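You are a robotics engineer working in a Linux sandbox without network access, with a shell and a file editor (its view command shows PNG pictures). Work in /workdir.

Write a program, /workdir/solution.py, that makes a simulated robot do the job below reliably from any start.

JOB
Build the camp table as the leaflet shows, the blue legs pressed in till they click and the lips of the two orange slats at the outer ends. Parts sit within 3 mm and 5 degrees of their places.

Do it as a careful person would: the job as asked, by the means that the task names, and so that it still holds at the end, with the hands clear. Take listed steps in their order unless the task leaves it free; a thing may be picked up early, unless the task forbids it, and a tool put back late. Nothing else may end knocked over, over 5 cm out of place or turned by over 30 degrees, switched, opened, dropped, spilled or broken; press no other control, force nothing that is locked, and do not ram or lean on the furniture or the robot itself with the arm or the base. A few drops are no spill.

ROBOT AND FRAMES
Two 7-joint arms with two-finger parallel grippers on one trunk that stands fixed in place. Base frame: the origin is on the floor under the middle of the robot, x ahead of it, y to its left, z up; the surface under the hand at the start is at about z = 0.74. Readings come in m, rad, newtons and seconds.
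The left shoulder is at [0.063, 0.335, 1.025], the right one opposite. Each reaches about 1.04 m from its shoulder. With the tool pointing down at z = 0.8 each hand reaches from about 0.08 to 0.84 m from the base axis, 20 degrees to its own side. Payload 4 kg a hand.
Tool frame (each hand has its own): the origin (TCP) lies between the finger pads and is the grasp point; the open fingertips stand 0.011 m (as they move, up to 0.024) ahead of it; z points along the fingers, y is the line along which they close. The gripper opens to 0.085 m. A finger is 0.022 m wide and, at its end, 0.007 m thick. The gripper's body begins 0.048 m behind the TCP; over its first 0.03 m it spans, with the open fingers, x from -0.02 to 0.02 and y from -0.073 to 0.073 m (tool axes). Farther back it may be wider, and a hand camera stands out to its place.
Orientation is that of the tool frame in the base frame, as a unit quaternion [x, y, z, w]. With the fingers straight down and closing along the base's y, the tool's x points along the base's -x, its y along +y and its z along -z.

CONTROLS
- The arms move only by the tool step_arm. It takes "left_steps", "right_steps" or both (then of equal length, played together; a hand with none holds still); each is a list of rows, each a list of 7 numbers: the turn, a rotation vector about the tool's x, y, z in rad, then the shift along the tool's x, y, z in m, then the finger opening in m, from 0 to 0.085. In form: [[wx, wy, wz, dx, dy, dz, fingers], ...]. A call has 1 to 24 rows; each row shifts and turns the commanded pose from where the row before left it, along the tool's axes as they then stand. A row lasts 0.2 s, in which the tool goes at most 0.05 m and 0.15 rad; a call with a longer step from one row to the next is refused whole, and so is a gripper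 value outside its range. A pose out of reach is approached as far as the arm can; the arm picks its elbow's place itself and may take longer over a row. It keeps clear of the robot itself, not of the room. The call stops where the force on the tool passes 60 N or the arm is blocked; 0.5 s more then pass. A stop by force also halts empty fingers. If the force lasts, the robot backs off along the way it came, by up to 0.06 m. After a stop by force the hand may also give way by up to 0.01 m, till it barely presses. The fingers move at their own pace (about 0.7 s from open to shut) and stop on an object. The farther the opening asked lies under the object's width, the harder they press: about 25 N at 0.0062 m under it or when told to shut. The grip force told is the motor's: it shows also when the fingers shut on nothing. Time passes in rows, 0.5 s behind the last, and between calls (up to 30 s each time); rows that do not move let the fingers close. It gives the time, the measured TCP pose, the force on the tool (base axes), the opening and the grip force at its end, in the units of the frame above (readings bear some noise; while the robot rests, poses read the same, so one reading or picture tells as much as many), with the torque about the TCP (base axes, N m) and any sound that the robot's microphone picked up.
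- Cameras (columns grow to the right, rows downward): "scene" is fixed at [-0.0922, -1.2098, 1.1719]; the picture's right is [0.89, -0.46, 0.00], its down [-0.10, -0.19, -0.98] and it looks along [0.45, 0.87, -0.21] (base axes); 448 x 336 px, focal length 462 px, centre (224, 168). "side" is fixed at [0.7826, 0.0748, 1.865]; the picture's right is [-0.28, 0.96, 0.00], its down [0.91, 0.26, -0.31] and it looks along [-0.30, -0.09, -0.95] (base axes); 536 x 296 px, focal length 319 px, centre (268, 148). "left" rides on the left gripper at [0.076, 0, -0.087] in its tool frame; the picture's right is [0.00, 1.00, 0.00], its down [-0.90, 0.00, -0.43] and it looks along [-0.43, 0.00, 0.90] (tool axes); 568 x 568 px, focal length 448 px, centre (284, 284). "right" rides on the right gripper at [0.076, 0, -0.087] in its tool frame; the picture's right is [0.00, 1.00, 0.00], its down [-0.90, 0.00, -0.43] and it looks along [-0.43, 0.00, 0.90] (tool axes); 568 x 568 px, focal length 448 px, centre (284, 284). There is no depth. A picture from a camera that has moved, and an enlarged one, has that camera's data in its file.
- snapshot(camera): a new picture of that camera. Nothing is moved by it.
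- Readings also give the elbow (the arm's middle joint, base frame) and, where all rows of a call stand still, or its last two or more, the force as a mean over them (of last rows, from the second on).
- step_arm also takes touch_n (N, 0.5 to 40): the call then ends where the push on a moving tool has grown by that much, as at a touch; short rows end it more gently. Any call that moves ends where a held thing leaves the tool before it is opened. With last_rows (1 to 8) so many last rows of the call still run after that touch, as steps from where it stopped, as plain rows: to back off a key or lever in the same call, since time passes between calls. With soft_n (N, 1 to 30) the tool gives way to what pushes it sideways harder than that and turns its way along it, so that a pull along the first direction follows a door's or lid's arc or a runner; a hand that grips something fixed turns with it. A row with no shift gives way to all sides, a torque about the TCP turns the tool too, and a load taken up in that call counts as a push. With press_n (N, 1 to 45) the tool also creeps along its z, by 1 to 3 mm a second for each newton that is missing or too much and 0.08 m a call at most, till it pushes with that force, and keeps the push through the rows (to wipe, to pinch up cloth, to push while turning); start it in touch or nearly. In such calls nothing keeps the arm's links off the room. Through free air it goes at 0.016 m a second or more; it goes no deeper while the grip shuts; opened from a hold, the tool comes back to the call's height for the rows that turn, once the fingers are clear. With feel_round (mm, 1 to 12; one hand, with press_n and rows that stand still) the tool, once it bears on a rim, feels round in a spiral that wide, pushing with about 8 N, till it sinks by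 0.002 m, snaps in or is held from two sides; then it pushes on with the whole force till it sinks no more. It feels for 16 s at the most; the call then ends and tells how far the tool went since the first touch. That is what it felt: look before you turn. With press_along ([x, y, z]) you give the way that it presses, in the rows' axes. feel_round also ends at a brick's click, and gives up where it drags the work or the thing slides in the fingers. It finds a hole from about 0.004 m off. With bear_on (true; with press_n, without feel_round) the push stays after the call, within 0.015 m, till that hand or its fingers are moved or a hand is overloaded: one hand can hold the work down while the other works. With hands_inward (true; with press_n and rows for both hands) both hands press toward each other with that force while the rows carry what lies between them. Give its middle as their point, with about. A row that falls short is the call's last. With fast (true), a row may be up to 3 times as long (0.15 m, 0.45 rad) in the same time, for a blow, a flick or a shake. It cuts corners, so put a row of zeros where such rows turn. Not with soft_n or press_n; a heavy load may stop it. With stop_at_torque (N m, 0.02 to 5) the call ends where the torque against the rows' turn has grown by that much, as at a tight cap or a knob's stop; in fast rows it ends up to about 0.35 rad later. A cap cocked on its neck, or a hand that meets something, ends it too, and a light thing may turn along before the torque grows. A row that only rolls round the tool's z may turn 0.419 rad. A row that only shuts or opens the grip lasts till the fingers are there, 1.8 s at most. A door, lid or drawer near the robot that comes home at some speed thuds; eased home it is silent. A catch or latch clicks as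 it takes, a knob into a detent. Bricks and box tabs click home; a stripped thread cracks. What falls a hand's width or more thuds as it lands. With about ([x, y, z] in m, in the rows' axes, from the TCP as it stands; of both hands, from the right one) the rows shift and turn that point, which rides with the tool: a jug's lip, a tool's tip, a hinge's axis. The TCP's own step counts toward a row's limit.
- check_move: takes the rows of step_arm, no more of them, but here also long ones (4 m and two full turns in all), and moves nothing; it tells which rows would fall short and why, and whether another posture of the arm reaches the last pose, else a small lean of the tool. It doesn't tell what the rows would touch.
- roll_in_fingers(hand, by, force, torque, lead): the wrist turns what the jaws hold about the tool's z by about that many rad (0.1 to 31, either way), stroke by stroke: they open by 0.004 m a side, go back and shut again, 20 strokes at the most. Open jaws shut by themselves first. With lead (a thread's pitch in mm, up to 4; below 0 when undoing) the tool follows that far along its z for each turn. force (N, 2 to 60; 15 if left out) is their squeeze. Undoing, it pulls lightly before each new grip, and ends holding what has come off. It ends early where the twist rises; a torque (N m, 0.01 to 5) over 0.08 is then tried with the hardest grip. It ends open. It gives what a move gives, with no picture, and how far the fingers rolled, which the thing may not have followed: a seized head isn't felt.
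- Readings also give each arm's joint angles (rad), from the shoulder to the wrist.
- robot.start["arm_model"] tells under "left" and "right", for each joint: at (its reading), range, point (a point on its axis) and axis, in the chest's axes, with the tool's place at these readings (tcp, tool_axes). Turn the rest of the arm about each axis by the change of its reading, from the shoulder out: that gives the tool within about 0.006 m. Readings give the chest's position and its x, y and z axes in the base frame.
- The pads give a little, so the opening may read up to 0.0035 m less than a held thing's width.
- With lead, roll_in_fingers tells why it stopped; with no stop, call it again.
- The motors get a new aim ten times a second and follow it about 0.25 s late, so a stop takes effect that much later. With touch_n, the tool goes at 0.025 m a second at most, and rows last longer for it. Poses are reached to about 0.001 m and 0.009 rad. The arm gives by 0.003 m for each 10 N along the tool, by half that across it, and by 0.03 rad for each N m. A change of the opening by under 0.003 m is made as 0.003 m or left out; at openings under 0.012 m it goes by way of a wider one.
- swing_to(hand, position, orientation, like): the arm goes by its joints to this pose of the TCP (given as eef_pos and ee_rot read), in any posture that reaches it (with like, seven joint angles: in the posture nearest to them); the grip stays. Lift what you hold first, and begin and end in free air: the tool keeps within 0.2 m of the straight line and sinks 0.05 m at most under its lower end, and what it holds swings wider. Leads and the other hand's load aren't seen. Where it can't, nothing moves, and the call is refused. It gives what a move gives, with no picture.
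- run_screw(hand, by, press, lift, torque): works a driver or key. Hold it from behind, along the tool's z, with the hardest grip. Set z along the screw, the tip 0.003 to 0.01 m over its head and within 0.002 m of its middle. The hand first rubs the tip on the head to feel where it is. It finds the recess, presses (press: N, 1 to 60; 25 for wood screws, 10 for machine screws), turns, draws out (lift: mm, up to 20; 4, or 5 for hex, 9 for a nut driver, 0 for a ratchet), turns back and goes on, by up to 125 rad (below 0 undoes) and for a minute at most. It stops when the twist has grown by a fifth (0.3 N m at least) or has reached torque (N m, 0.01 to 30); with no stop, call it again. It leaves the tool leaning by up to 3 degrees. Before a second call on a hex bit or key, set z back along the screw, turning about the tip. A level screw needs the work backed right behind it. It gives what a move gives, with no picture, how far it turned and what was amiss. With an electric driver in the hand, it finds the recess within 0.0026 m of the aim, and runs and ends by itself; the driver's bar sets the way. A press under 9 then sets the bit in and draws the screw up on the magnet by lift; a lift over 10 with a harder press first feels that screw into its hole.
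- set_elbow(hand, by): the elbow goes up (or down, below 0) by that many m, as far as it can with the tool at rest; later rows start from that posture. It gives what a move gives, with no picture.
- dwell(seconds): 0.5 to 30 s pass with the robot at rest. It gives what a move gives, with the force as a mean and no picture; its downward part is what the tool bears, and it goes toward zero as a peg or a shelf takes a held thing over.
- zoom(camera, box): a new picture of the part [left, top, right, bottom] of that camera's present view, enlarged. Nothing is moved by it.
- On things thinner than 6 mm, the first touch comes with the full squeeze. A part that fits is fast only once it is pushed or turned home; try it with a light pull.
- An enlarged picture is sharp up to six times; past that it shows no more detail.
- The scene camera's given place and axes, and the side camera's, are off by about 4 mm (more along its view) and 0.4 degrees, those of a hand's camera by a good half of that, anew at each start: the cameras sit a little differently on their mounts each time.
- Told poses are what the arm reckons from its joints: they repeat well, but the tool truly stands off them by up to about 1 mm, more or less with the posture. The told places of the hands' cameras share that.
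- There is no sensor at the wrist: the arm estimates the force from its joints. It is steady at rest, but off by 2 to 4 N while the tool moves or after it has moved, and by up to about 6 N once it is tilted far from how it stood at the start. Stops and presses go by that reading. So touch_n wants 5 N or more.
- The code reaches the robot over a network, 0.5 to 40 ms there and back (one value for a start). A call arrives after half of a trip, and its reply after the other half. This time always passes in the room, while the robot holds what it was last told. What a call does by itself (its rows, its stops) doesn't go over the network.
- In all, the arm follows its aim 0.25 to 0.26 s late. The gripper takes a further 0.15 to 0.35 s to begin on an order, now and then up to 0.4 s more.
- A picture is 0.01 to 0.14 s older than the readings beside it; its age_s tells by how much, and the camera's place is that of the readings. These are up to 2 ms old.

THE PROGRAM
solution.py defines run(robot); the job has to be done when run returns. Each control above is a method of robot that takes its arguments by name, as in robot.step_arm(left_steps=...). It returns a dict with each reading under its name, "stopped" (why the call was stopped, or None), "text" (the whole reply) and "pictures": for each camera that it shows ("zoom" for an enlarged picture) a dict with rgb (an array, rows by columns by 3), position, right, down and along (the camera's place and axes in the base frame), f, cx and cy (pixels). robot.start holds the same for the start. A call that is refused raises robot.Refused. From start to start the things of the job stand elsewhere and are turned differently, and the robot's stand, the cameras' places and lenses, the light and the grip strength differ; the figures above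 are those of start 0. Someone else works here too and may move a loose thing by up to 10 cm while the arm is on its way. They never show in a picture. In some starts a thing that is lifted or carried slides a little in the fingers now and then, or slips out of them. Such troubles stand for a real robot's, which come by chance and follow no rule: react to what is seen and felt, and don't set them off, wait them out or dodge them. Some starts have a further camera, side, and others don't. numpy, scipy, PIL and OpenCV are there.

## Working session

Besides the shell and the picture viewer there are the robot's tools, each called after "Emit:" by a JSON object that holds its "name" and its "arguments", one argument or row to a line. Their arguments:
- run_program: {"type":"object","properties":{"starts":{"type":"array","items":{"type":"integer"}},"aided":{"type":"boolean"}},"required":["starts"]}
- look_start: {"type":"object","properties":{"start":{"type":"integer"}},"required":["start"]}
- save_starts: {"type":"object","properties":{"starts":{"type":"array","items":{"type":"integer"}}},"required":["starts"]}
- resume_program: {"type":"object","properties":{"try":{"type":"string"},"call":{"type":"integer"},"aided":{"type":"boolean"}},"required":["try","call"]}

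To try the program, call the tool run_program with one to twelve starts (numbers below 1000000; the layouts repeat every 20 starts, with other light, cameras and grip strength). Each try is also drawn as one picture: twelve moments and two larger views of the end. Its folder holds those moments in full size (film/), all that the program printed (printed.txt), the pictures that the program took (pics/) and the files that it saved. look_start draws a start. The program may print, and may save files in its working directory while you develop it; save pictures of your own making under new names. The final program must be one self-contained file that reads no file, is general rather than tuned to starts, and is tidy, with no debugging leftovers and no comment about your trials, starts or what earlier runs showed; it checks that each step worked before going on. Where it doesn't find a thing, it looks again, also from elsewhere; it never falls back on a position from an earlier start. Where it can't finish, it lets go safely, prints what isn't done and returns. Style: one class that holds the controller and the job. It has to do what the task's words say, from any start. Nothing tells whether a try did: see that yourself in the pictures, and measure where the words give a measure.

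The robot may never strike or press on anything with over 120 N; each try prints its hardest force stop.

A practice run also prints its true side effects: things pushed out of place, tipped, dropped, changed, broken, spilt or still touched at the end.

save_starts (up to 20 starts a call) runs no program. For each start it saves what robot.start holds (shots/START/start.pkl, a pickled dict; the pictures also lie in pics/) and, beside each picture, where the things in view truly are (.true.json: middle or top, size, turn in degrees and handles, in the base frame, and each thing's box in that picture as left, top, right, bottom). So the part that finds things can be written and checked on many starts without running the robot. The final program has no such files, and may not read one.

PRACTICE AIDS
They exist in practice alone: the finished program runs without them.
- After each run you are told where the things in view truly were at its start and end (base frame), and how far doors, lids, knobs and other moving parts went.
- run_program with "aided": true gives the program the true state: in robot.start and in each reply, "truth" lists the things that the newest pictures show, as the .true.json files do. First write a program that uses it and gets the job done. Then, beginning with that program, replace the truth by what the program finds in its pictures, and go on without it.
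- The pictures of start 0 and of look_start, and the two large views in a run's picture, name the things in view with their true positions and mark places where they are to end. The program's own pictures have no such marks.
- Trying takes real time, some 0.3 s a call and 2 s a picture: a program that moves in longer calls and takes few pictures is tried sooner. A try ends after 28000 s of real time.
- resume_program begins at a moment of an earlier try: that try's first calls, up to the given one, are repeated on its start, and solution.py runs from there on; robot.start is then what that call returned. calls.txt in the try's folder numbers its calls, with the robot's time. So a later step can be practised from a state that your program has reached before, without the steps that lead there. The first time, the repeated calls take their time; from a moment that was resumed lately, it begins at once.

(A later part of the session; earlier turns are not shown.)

```bash
cd /workdir; cat src/d1_moving.py src/d2_looking.py
```

```text
class Setback(Exception):
    """Something is not as expected, so the scene has to be looked over again."""


class TableBuilder:
    """The controller of both arms, and the job."""

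    KIT = {"orange": 2, "bamboo": 5, "leg": 4, "rail": 2, "spine": 1, "skid": 2}
    AREA = (0.15, 1.05, -0.72, 0.72)
    LOOKOUTS = [(0.38, -0.24), (0.64, -0.24), (0.64, -0.48), (0.50, -0.40), (0.38, -0.48),
                (0.38, 0.24), (0.38, 0.0), (0.64, 0.0), (0.64, 0.24), (0.51, 0.46)]
    FURTHER_LOOKOUTS = [(0.50, -0.12), (0.74, -0.36), (0.44, -0.32), (0.50, -0.60),
                        (0.50, 0.12), (0.74, 0.12), (0.72, 0.40), (0.36, 0.48)]
    PATIENCE = 7     # setbacks in a row before it gives up

    def __init__(self, robot):
        self.robot = robot
        self.reading = robot.start
        chest = np.array(robot.start["chest position"])
        self.shoulder = {"left": chest + (0.063, 0.335, 0), "right": chest + (0.063, -0.335, 0)}
        self.aim = {hand: self.tool(hand) for hand in HANDS}
        self.opening = dict.fromkeys(HANDS, 0.085)
        self.held = dict.fromkeys(HANDS)
        self.busy = "left"
        self.told_mount, self.mount, self.cast = {}, {}, {}
        self.table, self.mat, self.site = 0.74, None, None
        self.parts, self.fixtures, self.decoys = [], [], []
        self.slots = dict.fromkeys(
            [SPINE, *SKIDS] + [("leg", (side, end)) for side in (1, -1) for end in (1, -1)] + RAILS
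            + [("bamboo", peg) for peg in (0, 1, 2, -1, -2)] + [("orange", 3), ("orange", -3)])

    # ------------------------------------------------------------ moving

    def tool(self, hand):
        pose = shift(*self.reading[hand + "_eef_pos"])
        pose[:3, :3] = Rotation.from_quat(self.reading[hand + "_ee_rot"]).as_matrix()
        return pose

    def force(self, hand):
        return np.array(self.reading[hand + "_contact_force"])

    def is_at(self, hand, goal):
        return distance(self.tool(hand), goal) < 0.003 and angle_between(self.tool(hand), goal) < 0.025

    def play(self, paths, **guard):
        """Leads the hands along equally long lists of poses; tells if nothing stopped them."""
        self.busy = next(iter(paths))
        for start in range(0, len(paths[self.busy]), 24):
            rows, aims = {hand + "_steps": [] for hand in paths}, dict(self.aim)
            for hand, path in paths.items():
                for pose in path[start:start + 24]:
                    step, aims[hand] = inverse(aims[hand]) @ pose, pose
                    row = np.r_[Rotation.from_matrix(step[:3, :3]).as_rotvec(), step[:3, 3], self.opening[hand]]
                    rows[hand + "_steps"].append(row.tolist())
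            self.reading = self.robot.step_arm(**rows, **guard)
            stopped = self.reading["stopped"]
            cut_short = stopped or "out of reach" in self.reading["text"]
            self.aim = {h: self.tool(h) if cut_short and h in paths else aims[h] for h in HANDS}
            if "left the tool" in str(stopped):
                self.settle(1.0)
            self.check_holds()
            if cut_short:
                return not stopped
        return True

    def settle(self, seconds=0.5):
        self.reading = self.robot.dwell(seconds=seconds)
        self.check_holds()

    def check_holds(self):
        """Keeps the held parts' poses up to date, and notices when one has slipped out."""
        for hand, part in self.held.items():
            if part:
                part.pose = self.tool(hand) @ part.grip
            if part and self.reading[hand + "_opening"] < part.width - 0.005:
                self.held = {h: None if p is part else p for h, p in self.held.items()}
                self.opening[hand] = part.width + 0.01
                self.forget(part)
                raise Setback(f"the {part.kind} left the {hand} hand")

    def move(self, hand, goal, step=0.045, **guard):
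        return self.play({hand: between(self.shoulder[hand], self.aim[hand], goal, step)}, **guard)

    def follow(self, hand, path):
        """A move through free air, which has to arrive."""
        goal = path[-1]
        for _ in range(3):
            if not self.play({hand: path}):
                break
            if not self.is_at(hand, goal):
                self.settle()
            if self.is_at(hand, goal):
                return
            if np.linalg.norm(self.force(hand)) > 12:
                break
            self.aim[hand] = self.tool(hand)
            path = between(self.shoulder[hand], self.aim[hand], goal, 0.02)
        raise Setback(f"the {hand} hand did not get through")

    def glide(self, hand, goal, step=0.045):
        self.follow(hand, between(self.shoulder[hand], self.aim[hand], goal, step))

    def back_off(self, hand, length, step=0.045):
        """Draws the hand back along its fingers."""
        self.glide(hand, within_reach(self.shoulder[hand], self.aim[hand] @ shift(z=-length)), step)

    def set_fingers(self, hand, opening):
        self.opening[hand] = float(np.clip(opening, 0, 0.085))
        self.play({hand: [self.aim[hand]]})

    def relax(self, hand, direction):
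        """Takes back the part of the command that only presses along the direction."""
        lag = (self.tool(hand) - self.aim[hand])[:3, 3] @ direction
        self.move(hand, moved(self.aim[hand], lag * direction), 0.01)

    def bear_down(self, hand, newtons, until_click=False):
        """Presses straight down in small steps; tells if a click was heard."""
        clicked = self.heard_click()
        for _ in range(16):
            missing = newtons - self.force(hand)[2]
            if missing < 1.5 or (clicked and until_click):
                break
            moving = self.move(hand, moved(self.aim[hand], -np.clip(missing / 2, 2, 4) * MM * UP))
            clicked |= self.heard_click()
            if not moving:
                break
        return clicked

    def heard_click(self):
        return any(word in str(self.reading.get("heard")) for word in ("snap", "click"))

    def swing(self, hand, goal):
        """Goes by the joints to a pose in free air, ending elbow up; tells if that could be done."""
        side = np.sign(self.shoulder[hand][1])
        bearing = np.arctan2(*(wrist(goal) - self.shoulder[hand])[1::-1])
        like = [-side * bearing, 0.3, 0, 1.5, 0, 1.3, -side * wrap(heading(goal) - bearing)]
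        try:
            self.reading = self.robot.swing_to(
                hand=hand, position=goal[:3, 3].tolist(), like=np.array(like).tolist(),
                orientation=Rotation.from_matrix(goal[:3, :3]).as_quat().tolist())
        except self.robot.Refused:
            return False
        self.aim[hand] = goal if self.is_at(hand, goal) else self.tool(hand)
        self.check_holds()
        return True

    def mend_posture(self, hand):
        """Undoes the shoulder's drift toward its stop, and the elbow's drift to the side."""
        shoulder, joints = self.shoulder[hand], self.reading[hand + "_joint angles"]
        if abs(joints[0]) > 2.4 or abs(joints[2]) > (2.2 if self.held[hand] else 1.4):
            rise = max(0.0, self.table + 0.33 - self.aim[hand][2, 3])
            self.move(hand, within_reach(shoulder, moved(self.aim[hand], rise * UP)))
            if self.aim[hand][2, 3] > self.table + 0.28:
                self.swing(hand, self.aim[hand])
        out = unit(wrist(self.tool(hand)) - shoulder)
        elbow = self.reading[hand + "_elbow"] - shoulder
        if unit(elbow - (elbow @ out) * out) @ unit(UP - out[2] * out) < np.cos(35 * DEG):
            with suppress(self.robot.Refused):
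                self.reading = self.robot.set_elbow(hand=hand, by=0.3)
            if not self.is_at(hand, self.aim[hand]):
                self.aim[hand] = self.tool(hand)
            self.check_holds()

    def unwind(self, hand):
        """Swings the arm into the posture that all other moves start from."""
        for x, z in ((0.42, 1.10), (0.48, 1.05), (0.38, 1.15)):
            if self.swing(hand, pointing_down((x, self.shoulder[hand][1], z), 0)):
                return

    # ------------------------------------------------------------ room to move

    def width_mm(self, hand):
        return int(round(self.reading[hand + "_opening"] / MM))

    def obstacles(self, hand):
        """Everything the hand has to keep clear of."""
        other = HANDS[hand == "left"]
        things = [part for part in self.parts if part is not self.held[hand]]
        return things + self.fixtures + [body(hand_shape(self.width_mm(other)), self.aim[other])]

    def hand_points(self, hand):
        """The hand and its load, in the tool's frame."""
        part = self.held[hand]
        if part:
            return np.vstack([hand_shape(self.width_mm(hand)).skin, apply(part.grip, part.shape.skin)])
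        return hand_shape(max(self.width_mm(hand), round(self.opening[hand] / MM))).skin

    def route(self, hand, goal):
        """Poses over the hand and over the goal, as low as leaves a clear way between them."""
        shoulder, start = self.shoulder[hand], self.aim[hand]
        points, things = self.hand_points(hand), self.obstacles(hand)
        near = min(clearance(apply(pose, points), things, 0.008) for pose in (start, goal)) - 0.001
        wide = min(0.018, near + 0.2 * np.hypot(*(goal - start)[:2, 3]) + 0.03 * angle_between(start, goal))
        routes = []
        heights = np.arange(min(start[2, 3], goal[2, 3], 1.12), 1.13, 0.02)
        for height, back in itertools.product(heights, (0, 0.08)):
            vias = [within_reach(shoulder, moved(pose, (-np.clip(x - 0.6, 0, back), 0, max(0, height - z))))
                    for pose in (start, goal) for x, _, z in [pose[:3, 3]]]
            across = between(shoulder, *vias, 0.02, 0.1)
            upright = between(shoulder, start, vias[0], 0.02) + between(shoulder, vias[1], goal, 0.02)
            margin = min(clearance(apply(pose, points), things) - need
                         for poses, need in ((across, wide), (upright, near)) for pose in poses)
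            if margin >= 0:
                return vias
            routes.append((margin, vias))
        return max(routes, key=first)[1]

    def travel(self, hand, goal):
        """Takes the hand to a pose in free air, over whatever stands in between."""
        self.mend_posture(hand)
        shoulder, (raised, above) = self.shoulder[hand], self.route(hand, goal)
        path = between(shoulder, raised, above, 0.04)
        if distance(self.aim[hand], raised) > MM:
            path = between(shoulder, self.aim[hand], raised, 0.04) + [raised] + path
        self.follow(hand, path)
        if distance(above, goal) > 0:
            self.glide(hand, goal, 0.03)

    def park(self, hand):
        side = np.sign(self.shoulder[hand][1])
        rest = pointing_down((0.36, side * 0.52, 1.02), side * 0.3)
        if distance(self.aim[hand], rest) > 0.02:
            self.travel(hand, rest)
            self.mend_posture(hand)

    def make_way_for(self, hand):
        self.park(HANDS[hand == "left"])

    def withdraw(self):
        """Raises both hands off whatever they touch."""
        for hand in sorted(HANDS, key=lambda h: h == self.busy):
            self.aim[hand] = self.tool(hand)
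            if self.aim[hand][2, 3] < self.table + 0.26:
                self.set_fingers(hand, self.opening[hand])
                self.move(hand, within_reach(self.shoulder[hand], moved(self.aim[hand], 0.04 * UP)), 0.015)

    # ------------------------------------------------------------ looking

    def snapshot(self, hand):
        self.settle()
        return self.robot.snapshot(camera=hand)["pictures"][hand]

    def view_from(self, hand, picture):
        tool = camera_pose(picture) @ inverse(self.told_mount[hand])
        cover = [body(fingers_shape(self.width_mm(hand)), tool)]
        view = make_view(picture, tool @ self.mount[hand], cover, self.cast[hand])
        view.tool = tool
        return view

    def look(self, hand):
        """A view from the hand; it also tells anew how the hand holds its part."""
        view = self.view_from(hand, self.snapshot(hand))
        part = self.held[hand]
        if part:
            part.pose = view.tool @ part.grip
            contact = view.tool @ shift(z=0 if part.kind == "leg" else 0.016)
            if not self.locate([part], [view], (2, 0.4, 1.5, 0.5, 2, 0.5), (8, 0.6, 5, 1, 10, 1), frame=contact):
                raise Setback(f"the {part.kind} is not seen in the {hand} hand")
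            part.grip = inverse(view.tool) @ part.pose
            view.cover.append(body(part.shape, part.pose))
        return view

    def calibrate(self, hand, pictures, tools):
        """Finds the camera's colour cast and, from the finger pads, how it truly sits on the hand."""
        mounts = [inverse(tool) @ camera_pose(picture) for tool, picture in zip(tools, pictures)]
        told = shift(*np.mean([m[:3, 3] for m in mounts], axis=0))
        told[:3, :3] = Rotation.from_matrix([m[:3, :3] for m in mounts]).mean().as_matrix()
        result = fit([body(pads_shape(self.reading[hand + "_opening"] / MM), np.eye(4))],
                     [make_view(picture, told) for picture in pictures],
                     (1.6, 1.6, 2.6, 0.25, 0.25, 0.25), told)
        self.told_mount[hand], self.cast[hand] = told, colour_cast(pictures)
        self.mount[hand] = inverse(result.motion) @ told if result.share > 0.35 else told

    def look_down(self, hand, spots, height):
        """Views straight down from over the spots, with the hand empty."""
        self.make_way_for(hand)
        self.opening[hand] = 0.085
        pictures, tools = [], []
        for x, y in spots:
            for lift in (0, 0.05, 0.1):
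                pose = within_reach(self.shoulder[hand], pointing_down((max(x, 0.36), y, height + lift), 0, 25 * DEG))
                if clearance(apply(pose, self.hand_points(hand)), self.obstacles(hand)) > 0.03:
                    break
            self.travel(hand, pose)
            pictures.append(self.snapshot(hand))
            tools.append(self.tool(hand))
        if hand not in self.mount:
            self.calibrate(hand, pictures, tools)
        return [self.view_from(hand, picture) for picture in pictures]

    def survey(self, lookouts):
        """Views of the whole table, each hand on its own side."""
        return (self.look_down("right", [spot for spot in lookouts if spot[1] < 0], 1.10)
                + self.look_down("left", [spot for spot in lookouts if spot[1] >= 0], 1.10))

    def look_round(self, pose):
        """Closer views of one place, from four sides."""
        x, y = pose[:2, 3]
        hand = self.busy if abs(y) < 0.12 else HANDS[int(y < 0)]
        corners = ((-0.11, -0.08), (0.03, -0.08), (0.03, 0.08), (-0.11, 0.08))
        return self.look_down(hand, [(x + dx, y + dy) for dx, dy in corners], self.table + 0.27)

    def measure(self, things, views, *spreads, frame=None):
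        """Fits the things as one rigid group; a later, wider spread has to do clearly better."""
        others = [t for t in self.parts + self.fixtures if not among(t, [*things, *self.held.values()])]
        frame = level(things[0].pose) if frame is None else frame
        bare_leg = things[0].kind == "leg" and (among(things[0], self.held.values()) or not stands(things[0]))
        best = None
        for spread in spreads:
            result = fit(things, views, spread, frame, others, bare_leg)
            result.poses = [result.motion @ thing.pose for thing in things]
            result.good = result.count >= 25 and result.share > 0.3
            result.evidence = result.count * (result.share - 0.25)
            if not best or result.evidence > 1.05 * max(best.evidence, 0) + 6:
                best = result
        return best

    def locate(self, things, views, *spreads, frame=None):
        """Corrects the things' poses from the views; tells if they were seen."""
        result = self.measure(things, views, *spreads, frame=frame)
        if result.good:
            for thing, pose in zip(things, result.poses):
                thing.pose = pose
        return result.good

    def measure_loose(self, part, views, *doubts):
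        """Fits a part that stands or lies by itself, and may be off by so many mm."""
        if stands(part):
            return self.measure([part], views, *[(mm, mm, 1.5, 0.8, 0.8, 0) for mm in doubts], frame=part.pose)
        axis = long_axis(part.kind, part.pose)
        middle = apply(part.pose, np.array([0, 0, 0.04 * (part.kind == "leg")]))
        flat = np.abs(part.pose[2, :3]).max() > np.cos(2 * DEG) and middle[2] < self.mat.pose[2, 3] + 0.022
        spreads = []
        for mm in doubts:
            yaw = mm * (1.0 if part.kind == "leg" else 0.5)
            rise, roll, pitch = (0.4 * mm, 0.5, 0.5) if flat else (mm, 3 + mm, 1 + yaw)
            spreads.append((mm, mm, rise, roll * (part.kind != "leg"), pitch, yaw))
        return self.measure([part], views, *spreads, frame=spanning(middle - axis, middle + axis))

    def turn_right_side_up(self, skid, views):
        """Tells a flat skid's top from its bottom by the mouths of its sockets."""
        over = turn("x", np.pi)
        upright = skid.pose if skid.pose[2, 2] > 0 else skid.pose @ over
        if upright[2, 2] > 0.7:
            others = [part for part in self.parts if part is not skid]
            result = fit([body(MOUTHS, upright)], views, (0.7, 0.7, 0.7, 0, 0, 0.2), upright, others)
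            if result.count >= 20:
                skid.pose = upright if result.share > 0.22 else upright @ over
```

```bash
cd /workdir; cat src/d3_finding.py src/d4_places.py
```

```text
    # ------------------------------------------------------------ finding things

    def forget(self, part):
        self.parts = [p for p in self.parts if p is not part]

    def built(self):
        return [part for part in self.slots.values() if part]

    def loose(self, *kinds):
        taken = self.built() + list(self.held.values())
        return [part for part in self.parts if part.kind in kinds and not among(part, taken)]

    def missing(self, *kinds):
        return sum(self.KIT[kind] for kind in kinds) - sum(part.kind in kinds for part in self.parts)

    def find_mat(self, views):
        top = self.table + MAT_THICKNESS
        found = match(make_chart(views, self.AREA, top), "mat", 1, np.arange(-15, 16) * DEG)
        if not found:
            raise Setback("the mat is not seen")
        pose = shift(*found[0][:2], top) @ turn("z", found[0][2])
        self.mat = body(MAT, fit([body(MAT, pose)], views, (3, 3, 0, 0, 0, 0.5), pose).motion @ pose)

    def find_leaflet(self, views):
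        chart = make_chart(views, self.AREA, self.table + 0.01)
        options = []
        for x, y, yaw in match(chart, "leaflet", 5, np.arange(-60, 61, 3) * DEG):
            pose = shift(x, y, self.table) @ turn("z", yaw)
            result = fit([body(LEAFLET, pose)], views, (12, 15, 0, 0, 0, 2), pose)
            if result.share > 0.35 and result.count > 50:
                options.append((result.count * (result.share - 0.25), result.motion @ pose))
        return body(LEAFLET, max(options, key=first)[1]) if options else None

    def relief(self, things):
        """A height map of the table, the mat and the things."""
        size = [int((high - low) / CELL) for low, high in (self.AREA[2:], self.AREA[:2])]
        heights = np.full(size, self.table, np.float32)
        solids = [apply(thing.pose, corners) for thing in [self.mat, *things] for corners in thing.shape.solids]
        for corners in sorted(solids, key=lambda c: c[:, 2].max()):
            cells = np.round((corners[:, :2] - self.AREA[::2]) / CELL).astype(np.int32)
            cv2.fillConvexPoly(heights, cv2.convexHull(cells), float(corners[:, 2].max()))
        return heights

    def read_map(self, chart, points):
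        cells = np.round((points[..., :2] - self.AREA[::2]) / CELL).astype(int)
        return chart[np.clip(cells[..., 1], 0, len(chart) - 1), np.clip(cells[..., 0], 0, chart.shape[1] - 1)]

    def resting(self, kind, frame, way, relief):
        """The pose in which a part, lying that way in the level frame, comes to rest."""
        rolls = [0, -8, 8, -14, 14, -22, 22, -32, 32] if kind in SLATS and self.site is not None else [0]
        pitches = np.r_[-15:16] if self.site is None else np.r_[-40:-15:3, -15:16, 16:41:3]
        tilts = np.array(list(itertools.product(pitches, rolls)))
        poses = np.tile(np.eye(4), (len(tilts), 1, 1))
        poses[:, :3, :3] = Rotation.from_euler("YX", tilts * DEG).as_matrix()
        poses = frame @ poses @ way
        points = SHAPES[kind].skin @ poses[:, :3, :3].transpose(0, 2, 1) + poses[:, None, :3, 3]
        rises = (self.read_map(relief, points) - points[..., 2]).max(axis=1)
        best = np.argmin(rises + 1e-5 * np.abs(tilts).sum(axis=1))
        return moved(poses[best], rises[best] * UP)

    def candidates(self, kind, views, raised):
        """For each place where a part of that kind may be: the poses it may have there."""
        top, count = self.mat.pose[2, 3], 3 * self.missing(*SLATS if kind in SLATS else [kind]) // 2 + 3
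        corners = apply(self.mat.pose, self.mat.shape.corners)
        low, high = corners.min(axis=0), corners.max(axis=0)
        area = (low[0] - 0.03, high[0] + 0.22, low[1] - 0.12, high[1] + 0.12)
        blockers = self.parts + [f for f in self.fixtures if f.shape is LEAFLET]
        below = [part for part in self.parts if skin_of(part)[:, 2].max() < top + 2 * raised + 0.005]
        relief = self.relief(below + [f for f in self.fixtures if f.shape is not LEAFLET])
        ways = ways_to_lie(kind)
        if kind in SLATS and self.site is None:
            relief, ways = relief + RACK_HEIGHT, [way for way in ways if way[2, 2] > 0.7]
        places = [[moved(self.goal(key), lift * UP) for lift in (0, 0.008)]
                  for key in self.ready_slots() if key[0] == kind != "spine" and not raised]
        if kind != "leg":
            for x, y, yaw in match(make_chart(views, area, top + 0.019 + raised, blockers), kind, count):
                places.append([self.resting(kind, shift(x, y, top) @ turn("z", yaw), way, relief) for way in ways])
        elif not raised:
            for x, y in match_standing(views, area, top + CUP_HEIGHT, blockers, count + 4):
                places.append([shift(x, y, top + foot) for foot in (CUP_HEIGHT, 0)])
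            known = [thing for thing in blockers if among(thing.shape, (LEAFLET, SHAPES["leg"]))]
            for middle, axis in match_fallen(views, area, top, known, count) if self.site is not None else ():
                frame = spanning(middle - axis, middle + axis)
                places.append([frame @ turn("y", -np.arcsin(axis[2])) @ way for way in ways]
                              + [self.resting(kind, frame, way, relief) for way in ways])
        return places

    def weigh(self, part, views):
        """Fits a supposed part and tells how much speaks for it; nothing where it is not there."""
        if paint_share(part, views, self.parts) < 0.25:
            return 0.0
        result = self.measure_loose(part, views, 5)
        part.pose = result.poses[0]
        paint = paint_share(part, views, self.parts)
        if result.count < 200 or result.share < 0.36 or paint < 0.45:
            return 0.0
        if any(share_within(skin_of(part), decoy) > 0.8 for decoy in self.decoys if decoy.kind == part.kind):
            return 0.0
        if part.kind in SLATS:
            paint = 0.2 + paint_share(part, views, self.parts, part.kind)
        return result.evidence * paint * (1 if part.pose[2, 2] > 0.7 else 0.8)

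    def search(self, kind, views, raised):
        """The likeliest part of that kind at each place where one may be, with its weight."""
        found = []
        for poses in self.candidates(kind, views, raised):
            parts = [new_part(kind, pose) for pose in poses]
            found.append(max(((self.weigh(part, views), part) for part in parts), key=first))
        return found

    def find_parts(self, views):
        """Adds the parts that the views show and the model lacks."""
        heights = (0.0,) if self.site is None else (0.0, 0.016, 0.06, 0.10)
        colours_open = all(map(self.missing, SLATS))
        for kind in filter(self.missing, self.KIT):
            found = [option for raised in heights for option in self.search(kind, views, raised)]
            for weight, part in sorted(found, key=first, reverse=True):
                if weight and self.missing(kind) and all(share_within(skin_of(part), p) < 0.3 for p in self.parts):
                    if kind == "skid":
                        self.turn_right_side_up(part, views)
                    self.parts.append(part)
        if colours_open and not self.missing(*SLATS):
            self.sort_slats(views)

    def sort_slats(self, views):
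        """Tells the orange slats from the others by comparing their colours."""
        def orangeness(slat):
            others = [part for part in self.parts if part is not slat]
            return paint_share(slat, views, others, "orange") - paint_share(slat, views, others, "bamboo")

        slats = sorted(self.loose(*SLATS), key=orangeness, reverse=True)
        for slat, kind in zip(slats, sorted((slat.kind for slat in slats), reverse=True)):
            slat.kind, slat.shape = kind, SHAPES[kind]

    def explore(self):
        """The first look round: the mat, the leaflet, the parts and what they are stored in."""
        self.parts, self.fixtures = [], []
        for hand in HANDS[::-1]:
            self.unwind(hand)
        views, leaflet = [], None
        for lookouts in (self.LOOKOUTS, self.FURTHER_LOOKOUTS):
            views += self.survey(lookouts)
            self.find_mat(views)
            leaflet = leaflet or self.find_leaflet(views)
            self.fixtures = [leaflet] * bool(leaflet)
            self.find_parts(views)
            if leaflet and not self.missing(*self.KIT):
                break
        slats = self.loose(*SLATS)
        if not slats:
            raise Setback("no slat is seen")
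        top = np.median([slat.pose[2, 3] for slat in slats]) - 0.006 - RACK_HEIGHT
        self.table, self.mat.pose[2, 3] = top - MAT_THICKNESS, top
        for part in slats + list(filter(stands, self.parts)):
            stored = shift(*part.pose[:2, 3], top) @ turn("z", heading(self.mat.pose))
            self.fixtures.append(body(CUP if part.kind == "leg" else RACK, stored))
        self.choose_site()

    def check_built(self, views):
        """Counts a built part as loose again where it has clearly left its place."""
        for key, part in reversed(self.slots.items()):
            if part and part.kind != "leg" and not any(key in parents(k) for k in self.slots if self.slots[k]):
                result = self.measure([part], views, (2, 2, 1.5, 0.5, 0.5, 1), (3, 3, 6, 2, 3, 2))
                elsewhere = result.good and not self.sits(new_part(part.kind, result.poses[0]), key, 1.3)
                if result.count > 300 and (elsewhere or result.share < 0.2):
                    self.slots[key] = None

    def check_loose(self, views):
        """Measures the loose parts anew and forgets those that are clearly gone; tells if any are."""
        before = len(self.parts)
        for part in self.loose(*self.KIT):
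            result = self.measure_loose(part, views, 2.5, 10)
            if result.count > 300:
                part.pose = result.poses[0]
                if not result.good or paint_share(part, views, [p for p in self.parts if p is not part]) < 0.3:
                    self.forget(part)
        return len(self.parts) < before

    def take_stock(self, views):
        """Brings the whole model in line with the views."""
        with suppress(Setback):
            self.track(views, [SPINE, *SKIDS])
        self.find_parts(views)
        self.check_built(views)
        if self.check_loose(views):
            self.find_parts(views)

    def review(self, thorough):
        """Looks round the place of the trouble, and farther afield while a part is missing."""
        spot = self.aim[self.busy]
        views = self.look_round(spot)
        if self.built() and np.hypot(*(self.slots[SPINE].pose - spot)[:2, 3]) > 0.12:
            views += self.look_round(self.slots[SPINE].pose)
        if not thorough:
            self.take_stock(views)
        for lookouts in (self.LOOKOUTS, self.FURTHER_LOOKOUTS):
            if thorough or self.missing(*self.KIT):
                views += self.survey(lookouts)
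                self.take_stock(views)
                thorough = False
        if self.missing(*self.KIT):
            self.decoys = []
            self.find_parts(views)

    # ------------------------------------------------------------ places

    def open_slots(self):
        return [key for key, part in self.slots.items() if not part]

    def ready_slots(self):
        return [key for key in self.open_slots() if all(self.slots[parent] for parent in parents(key))]

    def goal(self, key):
        """Where the part of that slot belongs, going by the parts that carry it."""
        kind, index = key
        carriers = [self.slots[parent].pose for parent in parents(key)]
        if kind == "spine":
            return self.site
        if kind == "skid":
            return carriers[0] @ shift(index * SKID_AT) @ turn("z", -np.pi / 2)
        if kind == "leg":
            return carriers[0] @ shift(index[1] * SOCKET_AT, 0, LEG_FOOT)
        if kind == "rail":
            return spanning(*(apply(leg, RAIL_OVER_FOOT * UP) for leg in carriers))
        pegs = [apply(rail, np.array([index * PEG_PITCH, 0, SLAT_OVER_RAIL])) for rail in carriers]
        return spanning(*pegs[::-1] if index < 0 else pegs)

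    def sits(self, part, key, lenience=1.0, proud=0.0):
        """Tells if the part is in that slot, or stands no more than so much proud of it."""
        goal = self.goal(key)
        offset, angle = misfit(part.kind, part.pose, goal)
        offset[2] -= np.clip(offset[2], 0, proud)
        slack, most_askew = SLACK.get(part.kind, SLACK["slat"])
        askew = np.arccos(min(1.0, abs(long_axis(part.kind, part.pose) @ long_axis(part.kind, goal))))
        return ((np.abs(offset) < np.multiply(slack, (1, 1, lenience)) * MM).all()
                and askew < most_askew * lenience * DEG and angle < 12 * DEG)

    def seat(self, part, key):
        """Enters a part as built, its pose named the same way round as its goal."""
        goal = self.goal(key)
        twist = wrap(heading(part.pose) - heading(goal), np.pi) * (part.kind != "leg")
        part.pose = shift(*part.pose[:2, 3], goal[2, 3]) @ turn("z", heading(goal) + twist)
        self.slots[key] = part

    def skid_with_legs(self, side):
        return [key for key in (("skid", side), ("leg", (side, 1)), ("leg", (side, -1))) if self.slots[key]]

    def track(self, views, keys):
        """Measures anew all that is built, and then the parts of those slots, which have some play."""
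        built = self.built()
        if not built:
            return
        if not (self.locate(built, views, (3, 3, 0, 0, 0, 1.2), (12, 8, 0, 0, 0, 3))
                or self.locate(built, views, (30, 30, 0, 0, 0, 8))):
            raise Setback("the frame is no longer where it was")
        for key in (key for key in keys if self.slots[key] and key[0] != "leg"):
            group, spreads = [key], [(0.6, 0.6, 0, 0, 0, 0.3)]
            if key[0] == "skid":
                group = self.skid_with_legs(key[1])
                spreads = [(0.5, 0.7, 0, 0, 0, 0.4), (1, 7, 0, 0, 0, 2)]
            elif key == SPINE:
                spreads = [(1.5, 0.6, 0, 0, 0, 0.3), (12, 1, 0, 0, 0, 1)]
            if key[0] == "rail" or not all(map(self.slots.get, RAILS)):
                self.locate([self.slots[k] for k in group], views, *spreads)

    def room(self, things):
        """A map of the distance to the things and to the mat's edge."""
        return distance_map(np.abs(self.relief(things) - self.mat.pose[2, 3]) < MM)

    def room_at(self, room, points, yaw):
        """Places all over the mat, and the room that the points would have at each."""
        rows, columns = np.nonzero(self.room([]) > 0.01)
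        places = np.c_[columns, rows] * CELL + self.AREA[::2]
        plan = np.unique(np.round(points[:, :2] / 0.004), axis=0) * 0.004 @ turn("z", yaw)[:2, :2].T
        return places, np.min([self.read_map(room, places + point) for point in plan], axis=0)

    def choose_site(self):
        """The spine's place: clear of racks and mat edges, then of loose parts, then handy."""
        yaw = heading(self.mat.pose) + np.pi / 2
        places, hard = self.room_at(self.room(self.fixtures + self.loose(*SLATS, "leg")), SITE.skin, yaw)
        bare = self.relief(self.loose("rail", "skid")) - self.relief([]) < MM
        _, soft = self.room_at(distance_map(bare), SITE.skin, yaw)
        score = 10 * np.minimum(hard, 0.016) + np.minimum(soft, 0.04) - 0.15 * np.abs(places[:, 0] - 0.45)
        best = places[score > score.max() - 1e-4].mean(axis=0)
        self.site = shift(*best, self.mat.pose[2, 3] + 0.012) @ turn("z", yaw)

    def site_body(self):
        return body(SITE, self.slots[SPINE].pose if self.slots[SPINE] else self.site)

    def in_the_way(self, part):
        return clearance(skin_of(part), [self.site_body()]) < 0.004

    def spare_places(self, part, way):
        """Roomy poses on the mat, off the site, for a part that lies that way."""
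        room = self.room([p for p in self.parts if p is not part] + self.fixtures + [self.site_body()])
        points, options = apply(way, part.shape.skin), []
        for yaw in heading(self.mat.pose) + np.arange(0, 360, 30) * DEG:
            places, margin = self.room_at(room, points, yaw)
            score = np.minimum(margin, 0.035) - 0.02 * np.linalg.norm(places - self.site[:2, 3], axis=1)
            for side in (-1, 1):
                best = np.argmax(score + 0.01 * side * np.sign(places[:, 1] - self.site[1, 3]))
                if margin[best] > 0.006:
                    place = shift(*places[best], self.mat.pose[2, 3] - points[:, 2].min())
                    options.append((-score[best], place @ turn("z", yaw) @ way))
        return [pose for _, pose in sorted(options, key=first)]

    # ------------------------------------------------------------ planning grasps

    def crowding(self, part, tool, opening):
        """A cost for the lack of room round the hand at a pose and just behind it."""
        points = hand_shape(round(opening / MM)).skin
        points = apply(tool, np.vstack([points, points - (0, 0, 0.02)]))
        floor = min(points[:, 2].min() - self.table, clearance(points, [self.mat]))
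        room = clearance(points, [t for t in self.parts + self.fixtures if t is not part], 0.008)
        return np.inf if min(floor, room) < 0.0004 else 4 * float(ramp(room, 0.007, 0.0))

    def suits(self, part, way):
        """A cost for taking the part with that grasp, apart from the arm's strain."""
        itself = [body(part.shape, np.eye(4))]
        for tool, opening, need in ((way.tool, way.width + 0.003, 0.0003), (way.approach, way.opening, 0.0015)):
            if clearance(apply(tool, hand_shape(round(opening / MM)).skin), itself) < need:
                return np.inf
        return self.crowding(part, part.pose @ way.approach, way.opening)

    def strain_at(self, hand, tool):
        """The strain at a pose from which the hand has to rise."""
        if tool[2, 2] > -0.5:
            return np.inf
        return max(strain(self.shoulder[hand], pose) for pose in (tool, moved(tool, 0.03 * UP)))

    def picks(self, part, cramped=False):
        """The hands and grasps that reach a loose part, the handiest first."""
        options = [(way.cost + self.strain_at(hand, part.pose @ way.approach), hand, way)
                   for hand in HANDS for way in grasps_of(part, cramped)]
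        return sorted((option for option in options if option[0] < np.inf), key=first)

    def plan(self, part, goals, cramped=False):
        """The best hand and grasp to bring a loose part to one of the goals; None if there is none."""
        ends = [goal @ same for goal in goals for same in alike(part.kind)]
        best = SimpleNamespace(cost=np.inf)
        for cost, hand, way in self.picks(part, cramped):
            if cost >= best.cost:
                break
            cost += self.suits(part, way)
            places = [(self.strain_at(hand, end @ way.tool), end) for end in ends if cost < best.cost]
            for more, end in sorted(places, key=first):
                if cost + more < best.cost:
                    more += self.crowding(part, end @ way.tool, way.width + 0.006)
                if cost + more < best.cost:
                    best = SimpleNamespace(cost=cost + more, hand=hand, way=way, part=part)
        return best if best.cost < np.inf else None

    def plan_any(self, parts, goals):
        """The best plan for any of the parts, with a cramped grasp only where no other will do."""
        for cramped in (False, True):
            plans = list(filter(None, (self.plan(part, goals, cramped) for part in parts)))
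            if plans:
                return min(plans, key=lambda plan: plan.cost)
        return None

    def best_turn(self, hand, goal):
        """Of the alike turns at the goal, the handiest for the held part; None if there is none."""
        part, options = self.held[hand], []
        for same in alike(part.kind):
            tool = goal @ same @ inverse(part.grip)
            cost = self.strain_at(hand, tool)
            if cost < np.inf:
                cost += min(9, self.crowding(part, tool, part.width + 0.006))
            options.append((cost, same))
        cost, same = min(options, key=first)
        return same if cost < np.inf else None

    def plan_handover(self, part, giver, way):
        """A meeting pose and a grasp by which the other hand gets the part a quarter turn further."""
        def strain_there(hand, tool):
            from_own_side = tool[1, 2] * self.shoulder[hand][1] < 0
            return self.strain_at(hand, tool) if from_own_side else np.inf

        taker, options = HANDS[giver == "left"], []
        for flip, quarters in itertools.product((np.eye(4), HALF_TURN), range(4)):
            meeting = shift(0.46, 0, self.table + 0.23) @ flip @ turn("x", (45 + 90 * quarters) * DEG)
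            cost = strain_there(giver, meeting @ way.tool)
            for other in grasps_from(part.kind, 1 - side_toward(-way.tool[:3, 2]) % 2) if cost < np.inf else ():
                if other.opening > other.width + 0.015:
                    options.append((cost + other.cost + strain_there(taker, meeting @ other.tool), other, meeting))
        giving = body(hand_shape(round(way.opening / MM)), way.tool)
        for cost, other, meeting in sorted(options, key=first):
            points = apply(other.tool, hand_shape(round(other.opening / MM)).skin)
            if (cost < np.inf and clearance(points, [giving]) > 0.018
                    and clearance(points, [body(part.shape, np.eye(4))]) > 0.004):
                return SimpleNamespace(cost=cost, giver=giver, taker=taker, way=other, meeting=meeting)
        return None

    def plan_turning(self, part):
        """The best pick-up of a part that lies wrong side up, such that it can be handed over."""
        for cramped in (False, True):
            best = SimpleNamespace(cost=np.inf)
            for cost, hand, way in self.picks(part, cramped):
                if cost >= best.cost:
                    break
                cost += self.suits(part, way)
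                handover = self.plan_handover(part, hand, way) if cost < best.cost else None
                if handover and cost + handover.cost < best.cost:
                    best = SimpleNamespace(cost=cost + handover.cost, hand=hand, way=way, part=part)
            if best.cost < np.inf:
                return best
        return None
```

```bash
cd /workdir; cat src/d5_handling.py src/d6_job.py
```

```text
    # ------------------------------------------------------------ handling

    def loaded_hand(self):
        return next((hand for hand in HANDS if self.held[hand]), None)

    def lose(self, part, why):
        """Gives up on a part's supposed place, so that it is searched for."""
        if not among(part, self.held.values()):
            self.forget(part)
        raise Setback(why)

    def take(self, hand, part, way):
        """Looks at the part from two heights and closes the fingers on it, if the grasp still suits."""
        self.opening[hand] = way.opening
        views, planned = [], part.pose
        for back, doubts in zip((0.14, 0.075) if stands(part) else (0.11, 0.04), ((3, 9), (1.2, 4))):
            pose = within_reach(self.shoulder[hand], part.pose @ way.approach @ shift(z=-back))
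            (self.glide if views else self.travel)(hand, pose)
            views.append(self.look(hand))
            result = self.measure_loose(part, views[-1:], *doubts)
            if not result.good:
                self.decoys.append(new_part(part.kind, part.pose))
                self.lose(part, f"the {part.kind} is no longer where it was")
            part.pose = result.poses[0]
        both = self.measure_loose(part, views, 1.2)
        if both.share > 0.7 * result.share:
            part.pose = both.poses[0]
        if not self.loaded_hand():
            shifted = np.linalg.norm(skin_of(part) - apply(planned, part.shape.skin), axis=1).max() > 0.004
            if self.lies_otherwise(part, views) or (shifted and self.suits(part, way) == np.inf):
                self.back_off(hand, 0.03)
                return False
        tool = part.pose @ way.approach
        self.glide(hand, tool @ shift(z=0.008 - back), 0.02)
        self.move(hand, tool, 0.01, touch_n=10)
        if distance(self.tool(hand), tool) > 0.003:
            self.back_off(hand, 0.02, 0.01)
            raise Setback(f"the {hand} hand met something on its way to the {part.kind}")
        self.set_fingers(hand, 0)
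        if abs(self.reading[hand + "_opening"] - way.width) > 0.003:
            self.set_fingers(hand, way.opening)
            self.lose(part, f"the {hand} hand missed the {part.kind}")
        if not self.loaded_hand():
            part.origin = part.pose
        part.grip, part.width, part.pressed = inverse(way.tool), way.width, False
        self.held[hand] = part
        return True

    def lies_otherwise(self, part, views):
        """Tells if the part is turned another way than thought, and corrects its pose then."""
        pose, results = part.pose, []
        for rival in [np.eye(4), *RIVALS[part.kind]] if part.kind in RIVALS else ():
            part.pose = pose @ rival
            results.append(self.measure_loose(part, views, 3))
        better = [r for r in results if r.good and r.evidence > 1.1 * results[0].evidence]
        part.pose = max(better, key=lambda r: r.evidence).poses[0] if better else pose
        if part.kind == "skid":
            self.turn_right_side_up(part, views)
        if misfit(part.kind, part.pose, pose)[1] < 0.5:
            part.pose = pose
        return part.pose is not pose

    def pick_up(self, plan):
        self.make_way_for(plan.hand)
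        if self.take(plan.hand, plan.part, plan.way):
            self.glide(plan.hand, moved(self.aim[plan.hand], 0.03 * UP), 0.015)

    def let_go(self, hand, spare=0.010):
        """Opens the fingers a little and draws them off the part."""
        part, self.held[hand] = self.held[hand], None
        self.set_fingers(hand, max(part.width, self.reading[hand + "_opening"]) + spare)
        self.back_off(hand, 0.075 if stands(part) else 0.04, 0.025)

    def set_down(self, hand, pose):
        """Lays the held part down at that pose."""
        part = self.held[hand]
        self.travel(hand, moved(pose, 0.03 * UP) @ inverse(part.grip))
        if not self.succeeds(lambda: self.look(hand)) and not self.held[hand]:
            raise Setback(f"the {part.kind} was not laid down")
        tool = pose @ inverse(part.grip)
        self.glide(hand, moved(tool, 0.02 * UP))
        self.move(hand, tool, 0.01, touch_n=10)
        self.let_go(hand)
        if distance(part.pose, pose) > 0.005:
            raise Setback(f"the {part.kind} met something on its way down")

    def lay_aside(self, hand, then=None):
        """Lays the held part where there is room, if possible so that it can go on to a goal."""
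        part = self.held[hand]
        if stands(new_part(part.kind, part.origin)):
            return self.set_down(hand, part.origin)
        ways = ways_to_lie("leg") if part.kind == "leg" else [np.eye(4), *QUARTER_ROLLS]
        way = min(ways, key=lambda w: (w @ inverse(part.grip))[2, 2])
        handy = [pose for pose in self.spare_places(part, way) for tool in [pose @ inverse(part.grip)]
                 if self.strain_at(hand, tool) + self.crowding(part, tool, part.width + 0.01) < np.inf]
        if not handy and self.strain_at(hand, part.origin @ inverse(part.grip)) == np.inf:
            raise Setback(f"there is no room to lay the {part.kind} down")
        handy = handy or [part.origin]
        costs = []
        for part.pose in handy if then is not None else ():
            plan = self.plan(part, [then])
            costs.append(plan.cost if plan else np.inf)
        self.check_holds()
        self.set_down(hand, handy[np.argmin(costs or [0])])

    def shift_aside(self, part, then=None):
        """Moves a loose part to a spare place."""
        way = ways_to_lie("leg")[0] if part.kind == "leg" else turn("x", side_toward(part.pose[2]) * np.pi / 2)
        plan = self.plan_any([part], self.spare_places(part, way))
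        if not plan:
            raise Setback(f"the {part.kind} can't be taken where it lies")
        self.pick_up(plan)
        if self.held[plan.hand]:
            self.lay_aside(plan.hand, then)

    def hand_over(self, plan):
        giver, part = plan.giver, self.held[plan.giver]
        for move in (self.travel, self.glide):
            move(giver, plan.meeting @ inverse(part.grip))
            self.look(giver)
        self.take(plan.taker, part, plan.way)
        self.let_go(giver, 0.02)
        self.back_off(giver, 0.08)
        self.park(giver)

    def regrasp(self, hand, goal):
        """Passes on or lays down a part that is held in a way that does not get it to the goal."""
        part = self.held[hand]
        way = grasp(inverse(part.grip), part.width, 0)
        handover = wrong_side(part.kind, -way.tool[:3, 2]) and self.plan_handover(part, hand, way)
        if handover:
            self.hand_over(handover)
        else:
            self.lay_aside(hand, goal)

    def reach_for(self, kind, goal):
        """Picks up the part of that kind that is most in the way, else the handiest."""
        parts = sorted(self.loose(kind), key=lambda part: distance(part.pose, goal))
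        if not parts:
            raise Setback(f"no loose {kind} is found")
        parts = list(filter(self.in_the_way, parts)) or parts
        if kind in SLATS:
            parts = [max(parts, key=lambda slat: slat.pose[2, 3] > self.mat.pose[2, 3] + 0.019)]
        plan = self.plan_any(parts, [goal])
        if not plan and wrong_side(kind, parts[0].pose[2]):
            plan = self.plan_turning(parts[0])
        if plan:
            self.pick_up(plan)
        else:
            self.shift_aside(parts[0], goal)

    def fetch(self, kind, goal):
        """Gets a part of that kind into a hand that can bring it to the goal."""
        for _ in range(10):
            hand = self.loaded_hand()
            if not hand:
                self.reach_for(kind, goal)
            elif self.held[hand].kind != kind:
                self.lay_aside(hand)
            elif (same := self.best_turn(hand, goal)) is None:
                self.regrasp(hand, goal)
            else:
                return hand, same
        raise Setback(f"the {kind} could not be got into a hand")

    # ------------------------------------------------------------ the job

    def stand_on_mat(self, hand, tool):
        """Lowers the held part onto the mat and lets it settle flat between the fingers."""
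        part = self.held[hand]
        self.move(hand, moved(tool, -0.5 * MM * UP), 0.005, touch_n=8)
        self.set_fingers(hand, part.width + 0.004)
        self.set_fingers(hand, 0)
        self.move(hand, moved(self.aim[hand], -0.7 * MM * UP))
        part.grip = inverse(self.tool(hand)) @ level(part.pose)

    def line_up(self, hand, key, same, offset):
        """Brings the held part to its goal plus the offset, measuring both as it goes."""
        part, sliding = self.held[hand], key[0] == "skid"

        def wanted(lift=0.0):
            return moved(self.goal(key), offset + lift * UP) @ same

        self.travel(hand, within_reach(self.shoulder[hand], wanted(0.025) @ inverse(part.grip)))
        views = [self.look(hand)]
        self.track(views, parents(key))
        self.travel(hand, wanted(0.006) @ inverse(part.grip))
        (self.stand_on_mat if sliding else self.glide)(hand, wanted() @ inverse(part.grip))
        slack = np.array([0.4, 0.4, 1.0] if part.kind == "leg" else [0.8, 0.8, 0.8]) * MM
        for _ in range(4):
            view = self.look(hand)
            self.track(views + [view], parents(key))
            pose, goal = part.pose, wanted()
            if sliding:
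                pose, goal[2, 3] = level(pose), pose[2, 3]
            error = (goal - pose)[:3, 3]
            if misfit(part.kind, pose, goal)[1] > 0.8 * DEG:
                self.move(hand, goal @ inverse(pose) @ (self.aim[hand] if sliding else view.tool), 0.005)
            elif (np.abs(error) > slack).any():
                lead = (self.aim[hand] - view.tool)[:3, 3] * (1, 1, not sliding)
                self.move(hand, moved(self.aim[hand], error + np.clip(lead, -MM, MM) - lead), 0.005)
            else:
                break

    def feed(self, hand, direction, entry, rest):
        """Slides the lined-up part in; if it catches early on, it is wiggled."""
        def lag():
            return (self.aim[hand] - self.tool(hand))[:3, 3] @ direction

        self.move(hand, moved(self.aim[hand], entry * direction), 0.003)
        side = unit(np.cross(direction, (1, 0, 0.01)))
        for radius in (0.0012, 0.0024):
            if lag() > 0.0025:
                circle = [radius * (np.cos(a) * side + np.sin(a) * np.cross(direction, side))
                          for a in np.arange(9) * np.pi / 4]
                self.play({hand: [moved(self.aim[hand], offset) for offset in circle + [np.zeros(3)]]})
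        if lag() > 0.0025:
            return False
        self.move(hand, moved(self.aim[hand], rest * direction), 0.004)
        return lag() < 0.005

    def insert(self, hand, key, same):
        """Lines the held part up and slides it in, trying anew where it catches."""
        kind, part = key[0], self.held[hand]
        way_off, entry, rest = STROKES.get(kind, STROKES["slat"])
        for _ in range(3):
            direction = -key[1] * self.slots[SPINE].pose[:3, 0] if kind == "skid" else -UP
            self.line_up(hand, key, same, -way_off * direction)
            start, end = self.aim[hand], moved(part.pose, (entry + rest) * direction)
            if self.feed(hand, direction, entry, rest):
                if kind in ("skid", "leg"):
                    return
                self.look(hand)
                offset, angle = misfit(kind, part.pose, end)
                if angle < 1.6 * DEG and offset[2] < 0.0025 + 0.25 * rest:
                    return
            self.move(hand, start, 0.006)
        raise Setback(f"the {kind} does not go in")

    def bring(self, key):
        """Fetches a part and fits it; tells the hand and the part."""
        kind = key[0]
        hand, same = self.fetch(kind, moved(self.goal(key), 0.008 * (kind in SLATS) * UP))
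        part = self.held[hand]
        if kind == "spine":
            self.set_down(hand, self.site @ same)
            return hand, part
        self.insert(hand, key, same)
        clicked = kind == "leg" and self.bear_down(hand, 30, until_click=True)
        if kind == "rail":
            self.bear_down(hand, 10)
        if kind not in SLATS:
            self.relax(hand, self.goal(key)[:3, 1 if kind == "skid" else 2])
        if kind != "skid":
            part.pose = self.goal(key) @ same
        if clicked:
            self.seat(part, key)
        self.let_go(hand)
        return hand, part

    def upright_at(self, hand, place):
        """The handiest tool pose at a place, as upright and as little turned as can be, and its cost."""
        return min(((strain(self.shoulder[hand], tool) + abs(more) / 90 + abs(lean) / 10, tool)
                    for more in range(-180, 180, 30) for lean in (0, -12, 12, 24)
                    for tool in [pointing_down(place, heading(self.aim[hand]) + more * DEG, lean * DEG)]),
                   key=first)

    def press_home(self, hand, part, key):
        """Presses on the part's middle with the shut fingertips; a leg till it clicks."""
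        top = 0.006 if part.kind in SLATS else part.shape.corners[:, 2].max()
        tool = self.upright_at(hand, part.pose[:3, 3] + (top + fingertip(0)) * UP)[1]
        self.opening[hand] = 0.0
        self.travel(hand, moved(tool, 0.015 * UP))
        self.set_fingers(hand, 0.0)
        self.move(hand, tool, 0.005, touch_n=8)
        if part.kind != "leg":
            self.bear_down(hand, 10)
        elif self.bear_down(hand, 38, until_click=True):
            self.seat(part, key)
        self.relax(hand, UP)
        self.glide(hand, moved(self.aim[hand], 0.03 * UP))

    def confirm(self, hand, part, key):
        """Looks whether the part that was just let go sits in its place."""
        self.opening[hand] = 0.06
        views = []
        for back in (0.03, 0.08):
            pose = within_reach(self.shoulder[hand], self.aim[hand] @ shift(z=-back))
            if strain(self.shoulder[hand], pose) == np.inf:
                pose = self.upright_at(hand, part.pose[:3, 3] + (0.06 + back) * UP)[1]
            self.travel(hand, pose)
            views.append(self.look(hand))
        self.track(views, [SPINE, *SKIDS] if key[0] == "skid" else parents(key))
        if not (self.locate([part], views, (1.5, 1.5, 1.5, 1, 1, 1), (4, 4, 6, 3, 3, 2)) and self.sits(part, key)):
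            raise Setback(f"the {part.kind} does not sit in its place")
        self.seat(part, key)

    def inspect(self):
        """Measures the frame from four sides with an empty hand."""
        views = self.look_round(self.slots[SPINE].pose)
        self.track(views, [SPINE, *SKIDS])
        return views

    def skids_out(self):
        """How far the worst socket stands off its place on the spine."""
        sockets = np.outer((-1, 1), (SOCKET_AT, 0, 0))
        return max((np.abs((apply(inverse(self.goal(key)) @ self.slots[key].pose, sockets))[:, 1]).max()
                    for key in filter(self.slots.get, SKIDS)), default=0)

    def square_up(self):
        """Pushes the skids against the spine's shoulders, with a shut hand at each end."""
        spine = self.slots[SPINE].pose
        centred = spine @ shift((inverse(spine) @ self.site)[0, 3])
        starts = {}
        for hand, side in zip(HANDS, (1, -1)):
            skid = self.slots["skid", side]
            end = (inverse(centred) @ (skid.pose if skid else spine @ shift(side * SKID_AT)))[0, 3]
            starts[hand] = end + side * 0.032

        def behind_hub(along, lift=0.0):
            place = apply(centred, np.array([along, 0, fingertip(0) - 0.007 + lift]))
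            return pointing_down(place, heading(centred) - np.pi / 2)

        for hand in sorted(HANDS, key=lambda h: h != self.busy):
            self.opening[hand] = 0.0
            self.travel(hand, behind_hub(starts[hand], 0.03))
            self.set_fingers(hand, 0.0)
            self.move(hand, behind_hub(starts[hand]), 0.01, touch_n=10)
            if distance(self.tool(hand), behind_hub(starts[hand])) > 0.004:
                raise Setback("there is no room behind a skid")
        ends = {hand: np.sign(start) * 0.1255 for hand, start in starts.items()}
        self.play({hand: [behind_hub(x) for x in np.linspace(starts[hand], ends[hand], 12)] for hand in HANDS})
        self.play({hand: [behind_hub(ends[hand] * more) for more in (1.03, 1.06, 1.09)] for hand in HANDS})
        self.slots[SPINE].pose = centred
        for key in self.skid_with_legs(1) + self.skid_with_legs(-1):
            self.slots[key].pose = self.goal(key)
        for hand in HANDS:
            self.glide(hand, behind_hub(ends[hand] * 1.09, 0.13))
        self.inspect()

    def prepare(self, kind):
        """Clears the site, and squares the frame up as far as the next part needs it."""
        if kind == "spine":
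            self.choose_site()
        for part in filter(self.in_the_way, self.loose(*self.KIT)):
            if part.kind != kind:
                self.shift_aside(part)
        if kind == "rail":
            self.inspect()
        play = {"skid": 0.010, "leg": 0.003, "rail": 0.0015}.get(kind, np.inf)
        if not any(map(self.slots.get, RAILS)) and self.skids_out() > play:
            self.square_up()

    def fill(self, key):
        """One step of the leaflet: fetches a part, fits it, and checks it unless it has clicked."""
        if not self.loaded_hand():
            self.prepare(key[0])
        hand, part = self.bring(key)
        if part.kind in (*SLATS, "leg") and not self.slots[key]:
            self.press_home(hand, part, key)
        if not self.slots[key]:
            self.confirm(hand, part, key)

    def finish_started(self):
        """Presses home and checks any loose part that is already in its place."""
        for key in self.ready_slots():
            for part in self.loose(key[0]):
                if self.slots[key] or not self.sits(part, key, 2, 0.018):
                    continue
                if not part.pressed:
                    hand = min(HANDS, key=lambda h: self.upright_at(h, part.pose[:3, 3] + 0.05 * UP)[0])
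                    part.pressed = True
                    self.make_way_for(hand)
                    self.press_home(hand, part, key)
                    if not self.slots[key]:
                        self.confirm(hand, part, key)
                elif self.sits(part, key, 1.2):
                    self.seat(part, key)

    def work(self, setbacks):
        """Builds on from whatever state the scene is in, and checks the result."""
        if setbacks:
            self.withdraw()
        if self.site is None:
            self.explore()
        elif setbacks > 1 or not self.loaded_hand():
            self.empty_hands()
            self.review(thorough=setbacks > 2)
            self.finish_started()
        while self.open_slots():
            self.fill(self.open_slots()[0])
        self.check_built(self.inspect())
        if self.open_slots():
            raise Setback("the finished table is not as it should be")

    def empty_hands(self):
        while hand := self.loaded_hand():
            self.lay_aside(hand)

    def give_up(self):
        """Leaves nothing in the hands: what has no better place is lowered till it rests."""
        self.succeeds(self.withdraw)
        self.succeeds(self.empty_hands)
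        while hand := self.loaded_hand():
            below = moved(self.aim[hand], (self.table - self.aim[hand][2, 3]) * UP)
            self.succeeds(lambda: self.move(hand, below, 0.02, touch_n=8))
            if self.held[hand]:
                self.succeeds(lambda: self.let_go(hand))

    def succeeds(self, action):
        try:
            action()
            return True
        except (Setback, self.robot.Refused) as trouble:
            print("setback:", trouble)
            return False

    def build(self):
        setbacks, fewest_open = 0, len(self.slots)
        while not (done := self.succeeds(lambda: self.work(setbacks))) and setbacks < self.PATIENCE:
            setbacks = 1 if len(self.open_slots()) < fewest_open else setbacks + 1
            fewest_open = min(fewest_open, len(self.open_slots()))
        if not done:
            self.give_up()
        for hand in HANDS:
            self.succeeds(lambda: self.park(hand))
        left = ", ".join(dict.fromkeys(kind for kind, _ in self.open_slots()))
        print("the table is built" if done else f"not done: {left or 'the last check'}")


def run(robot):
    TableBuilder(robot).build()
```

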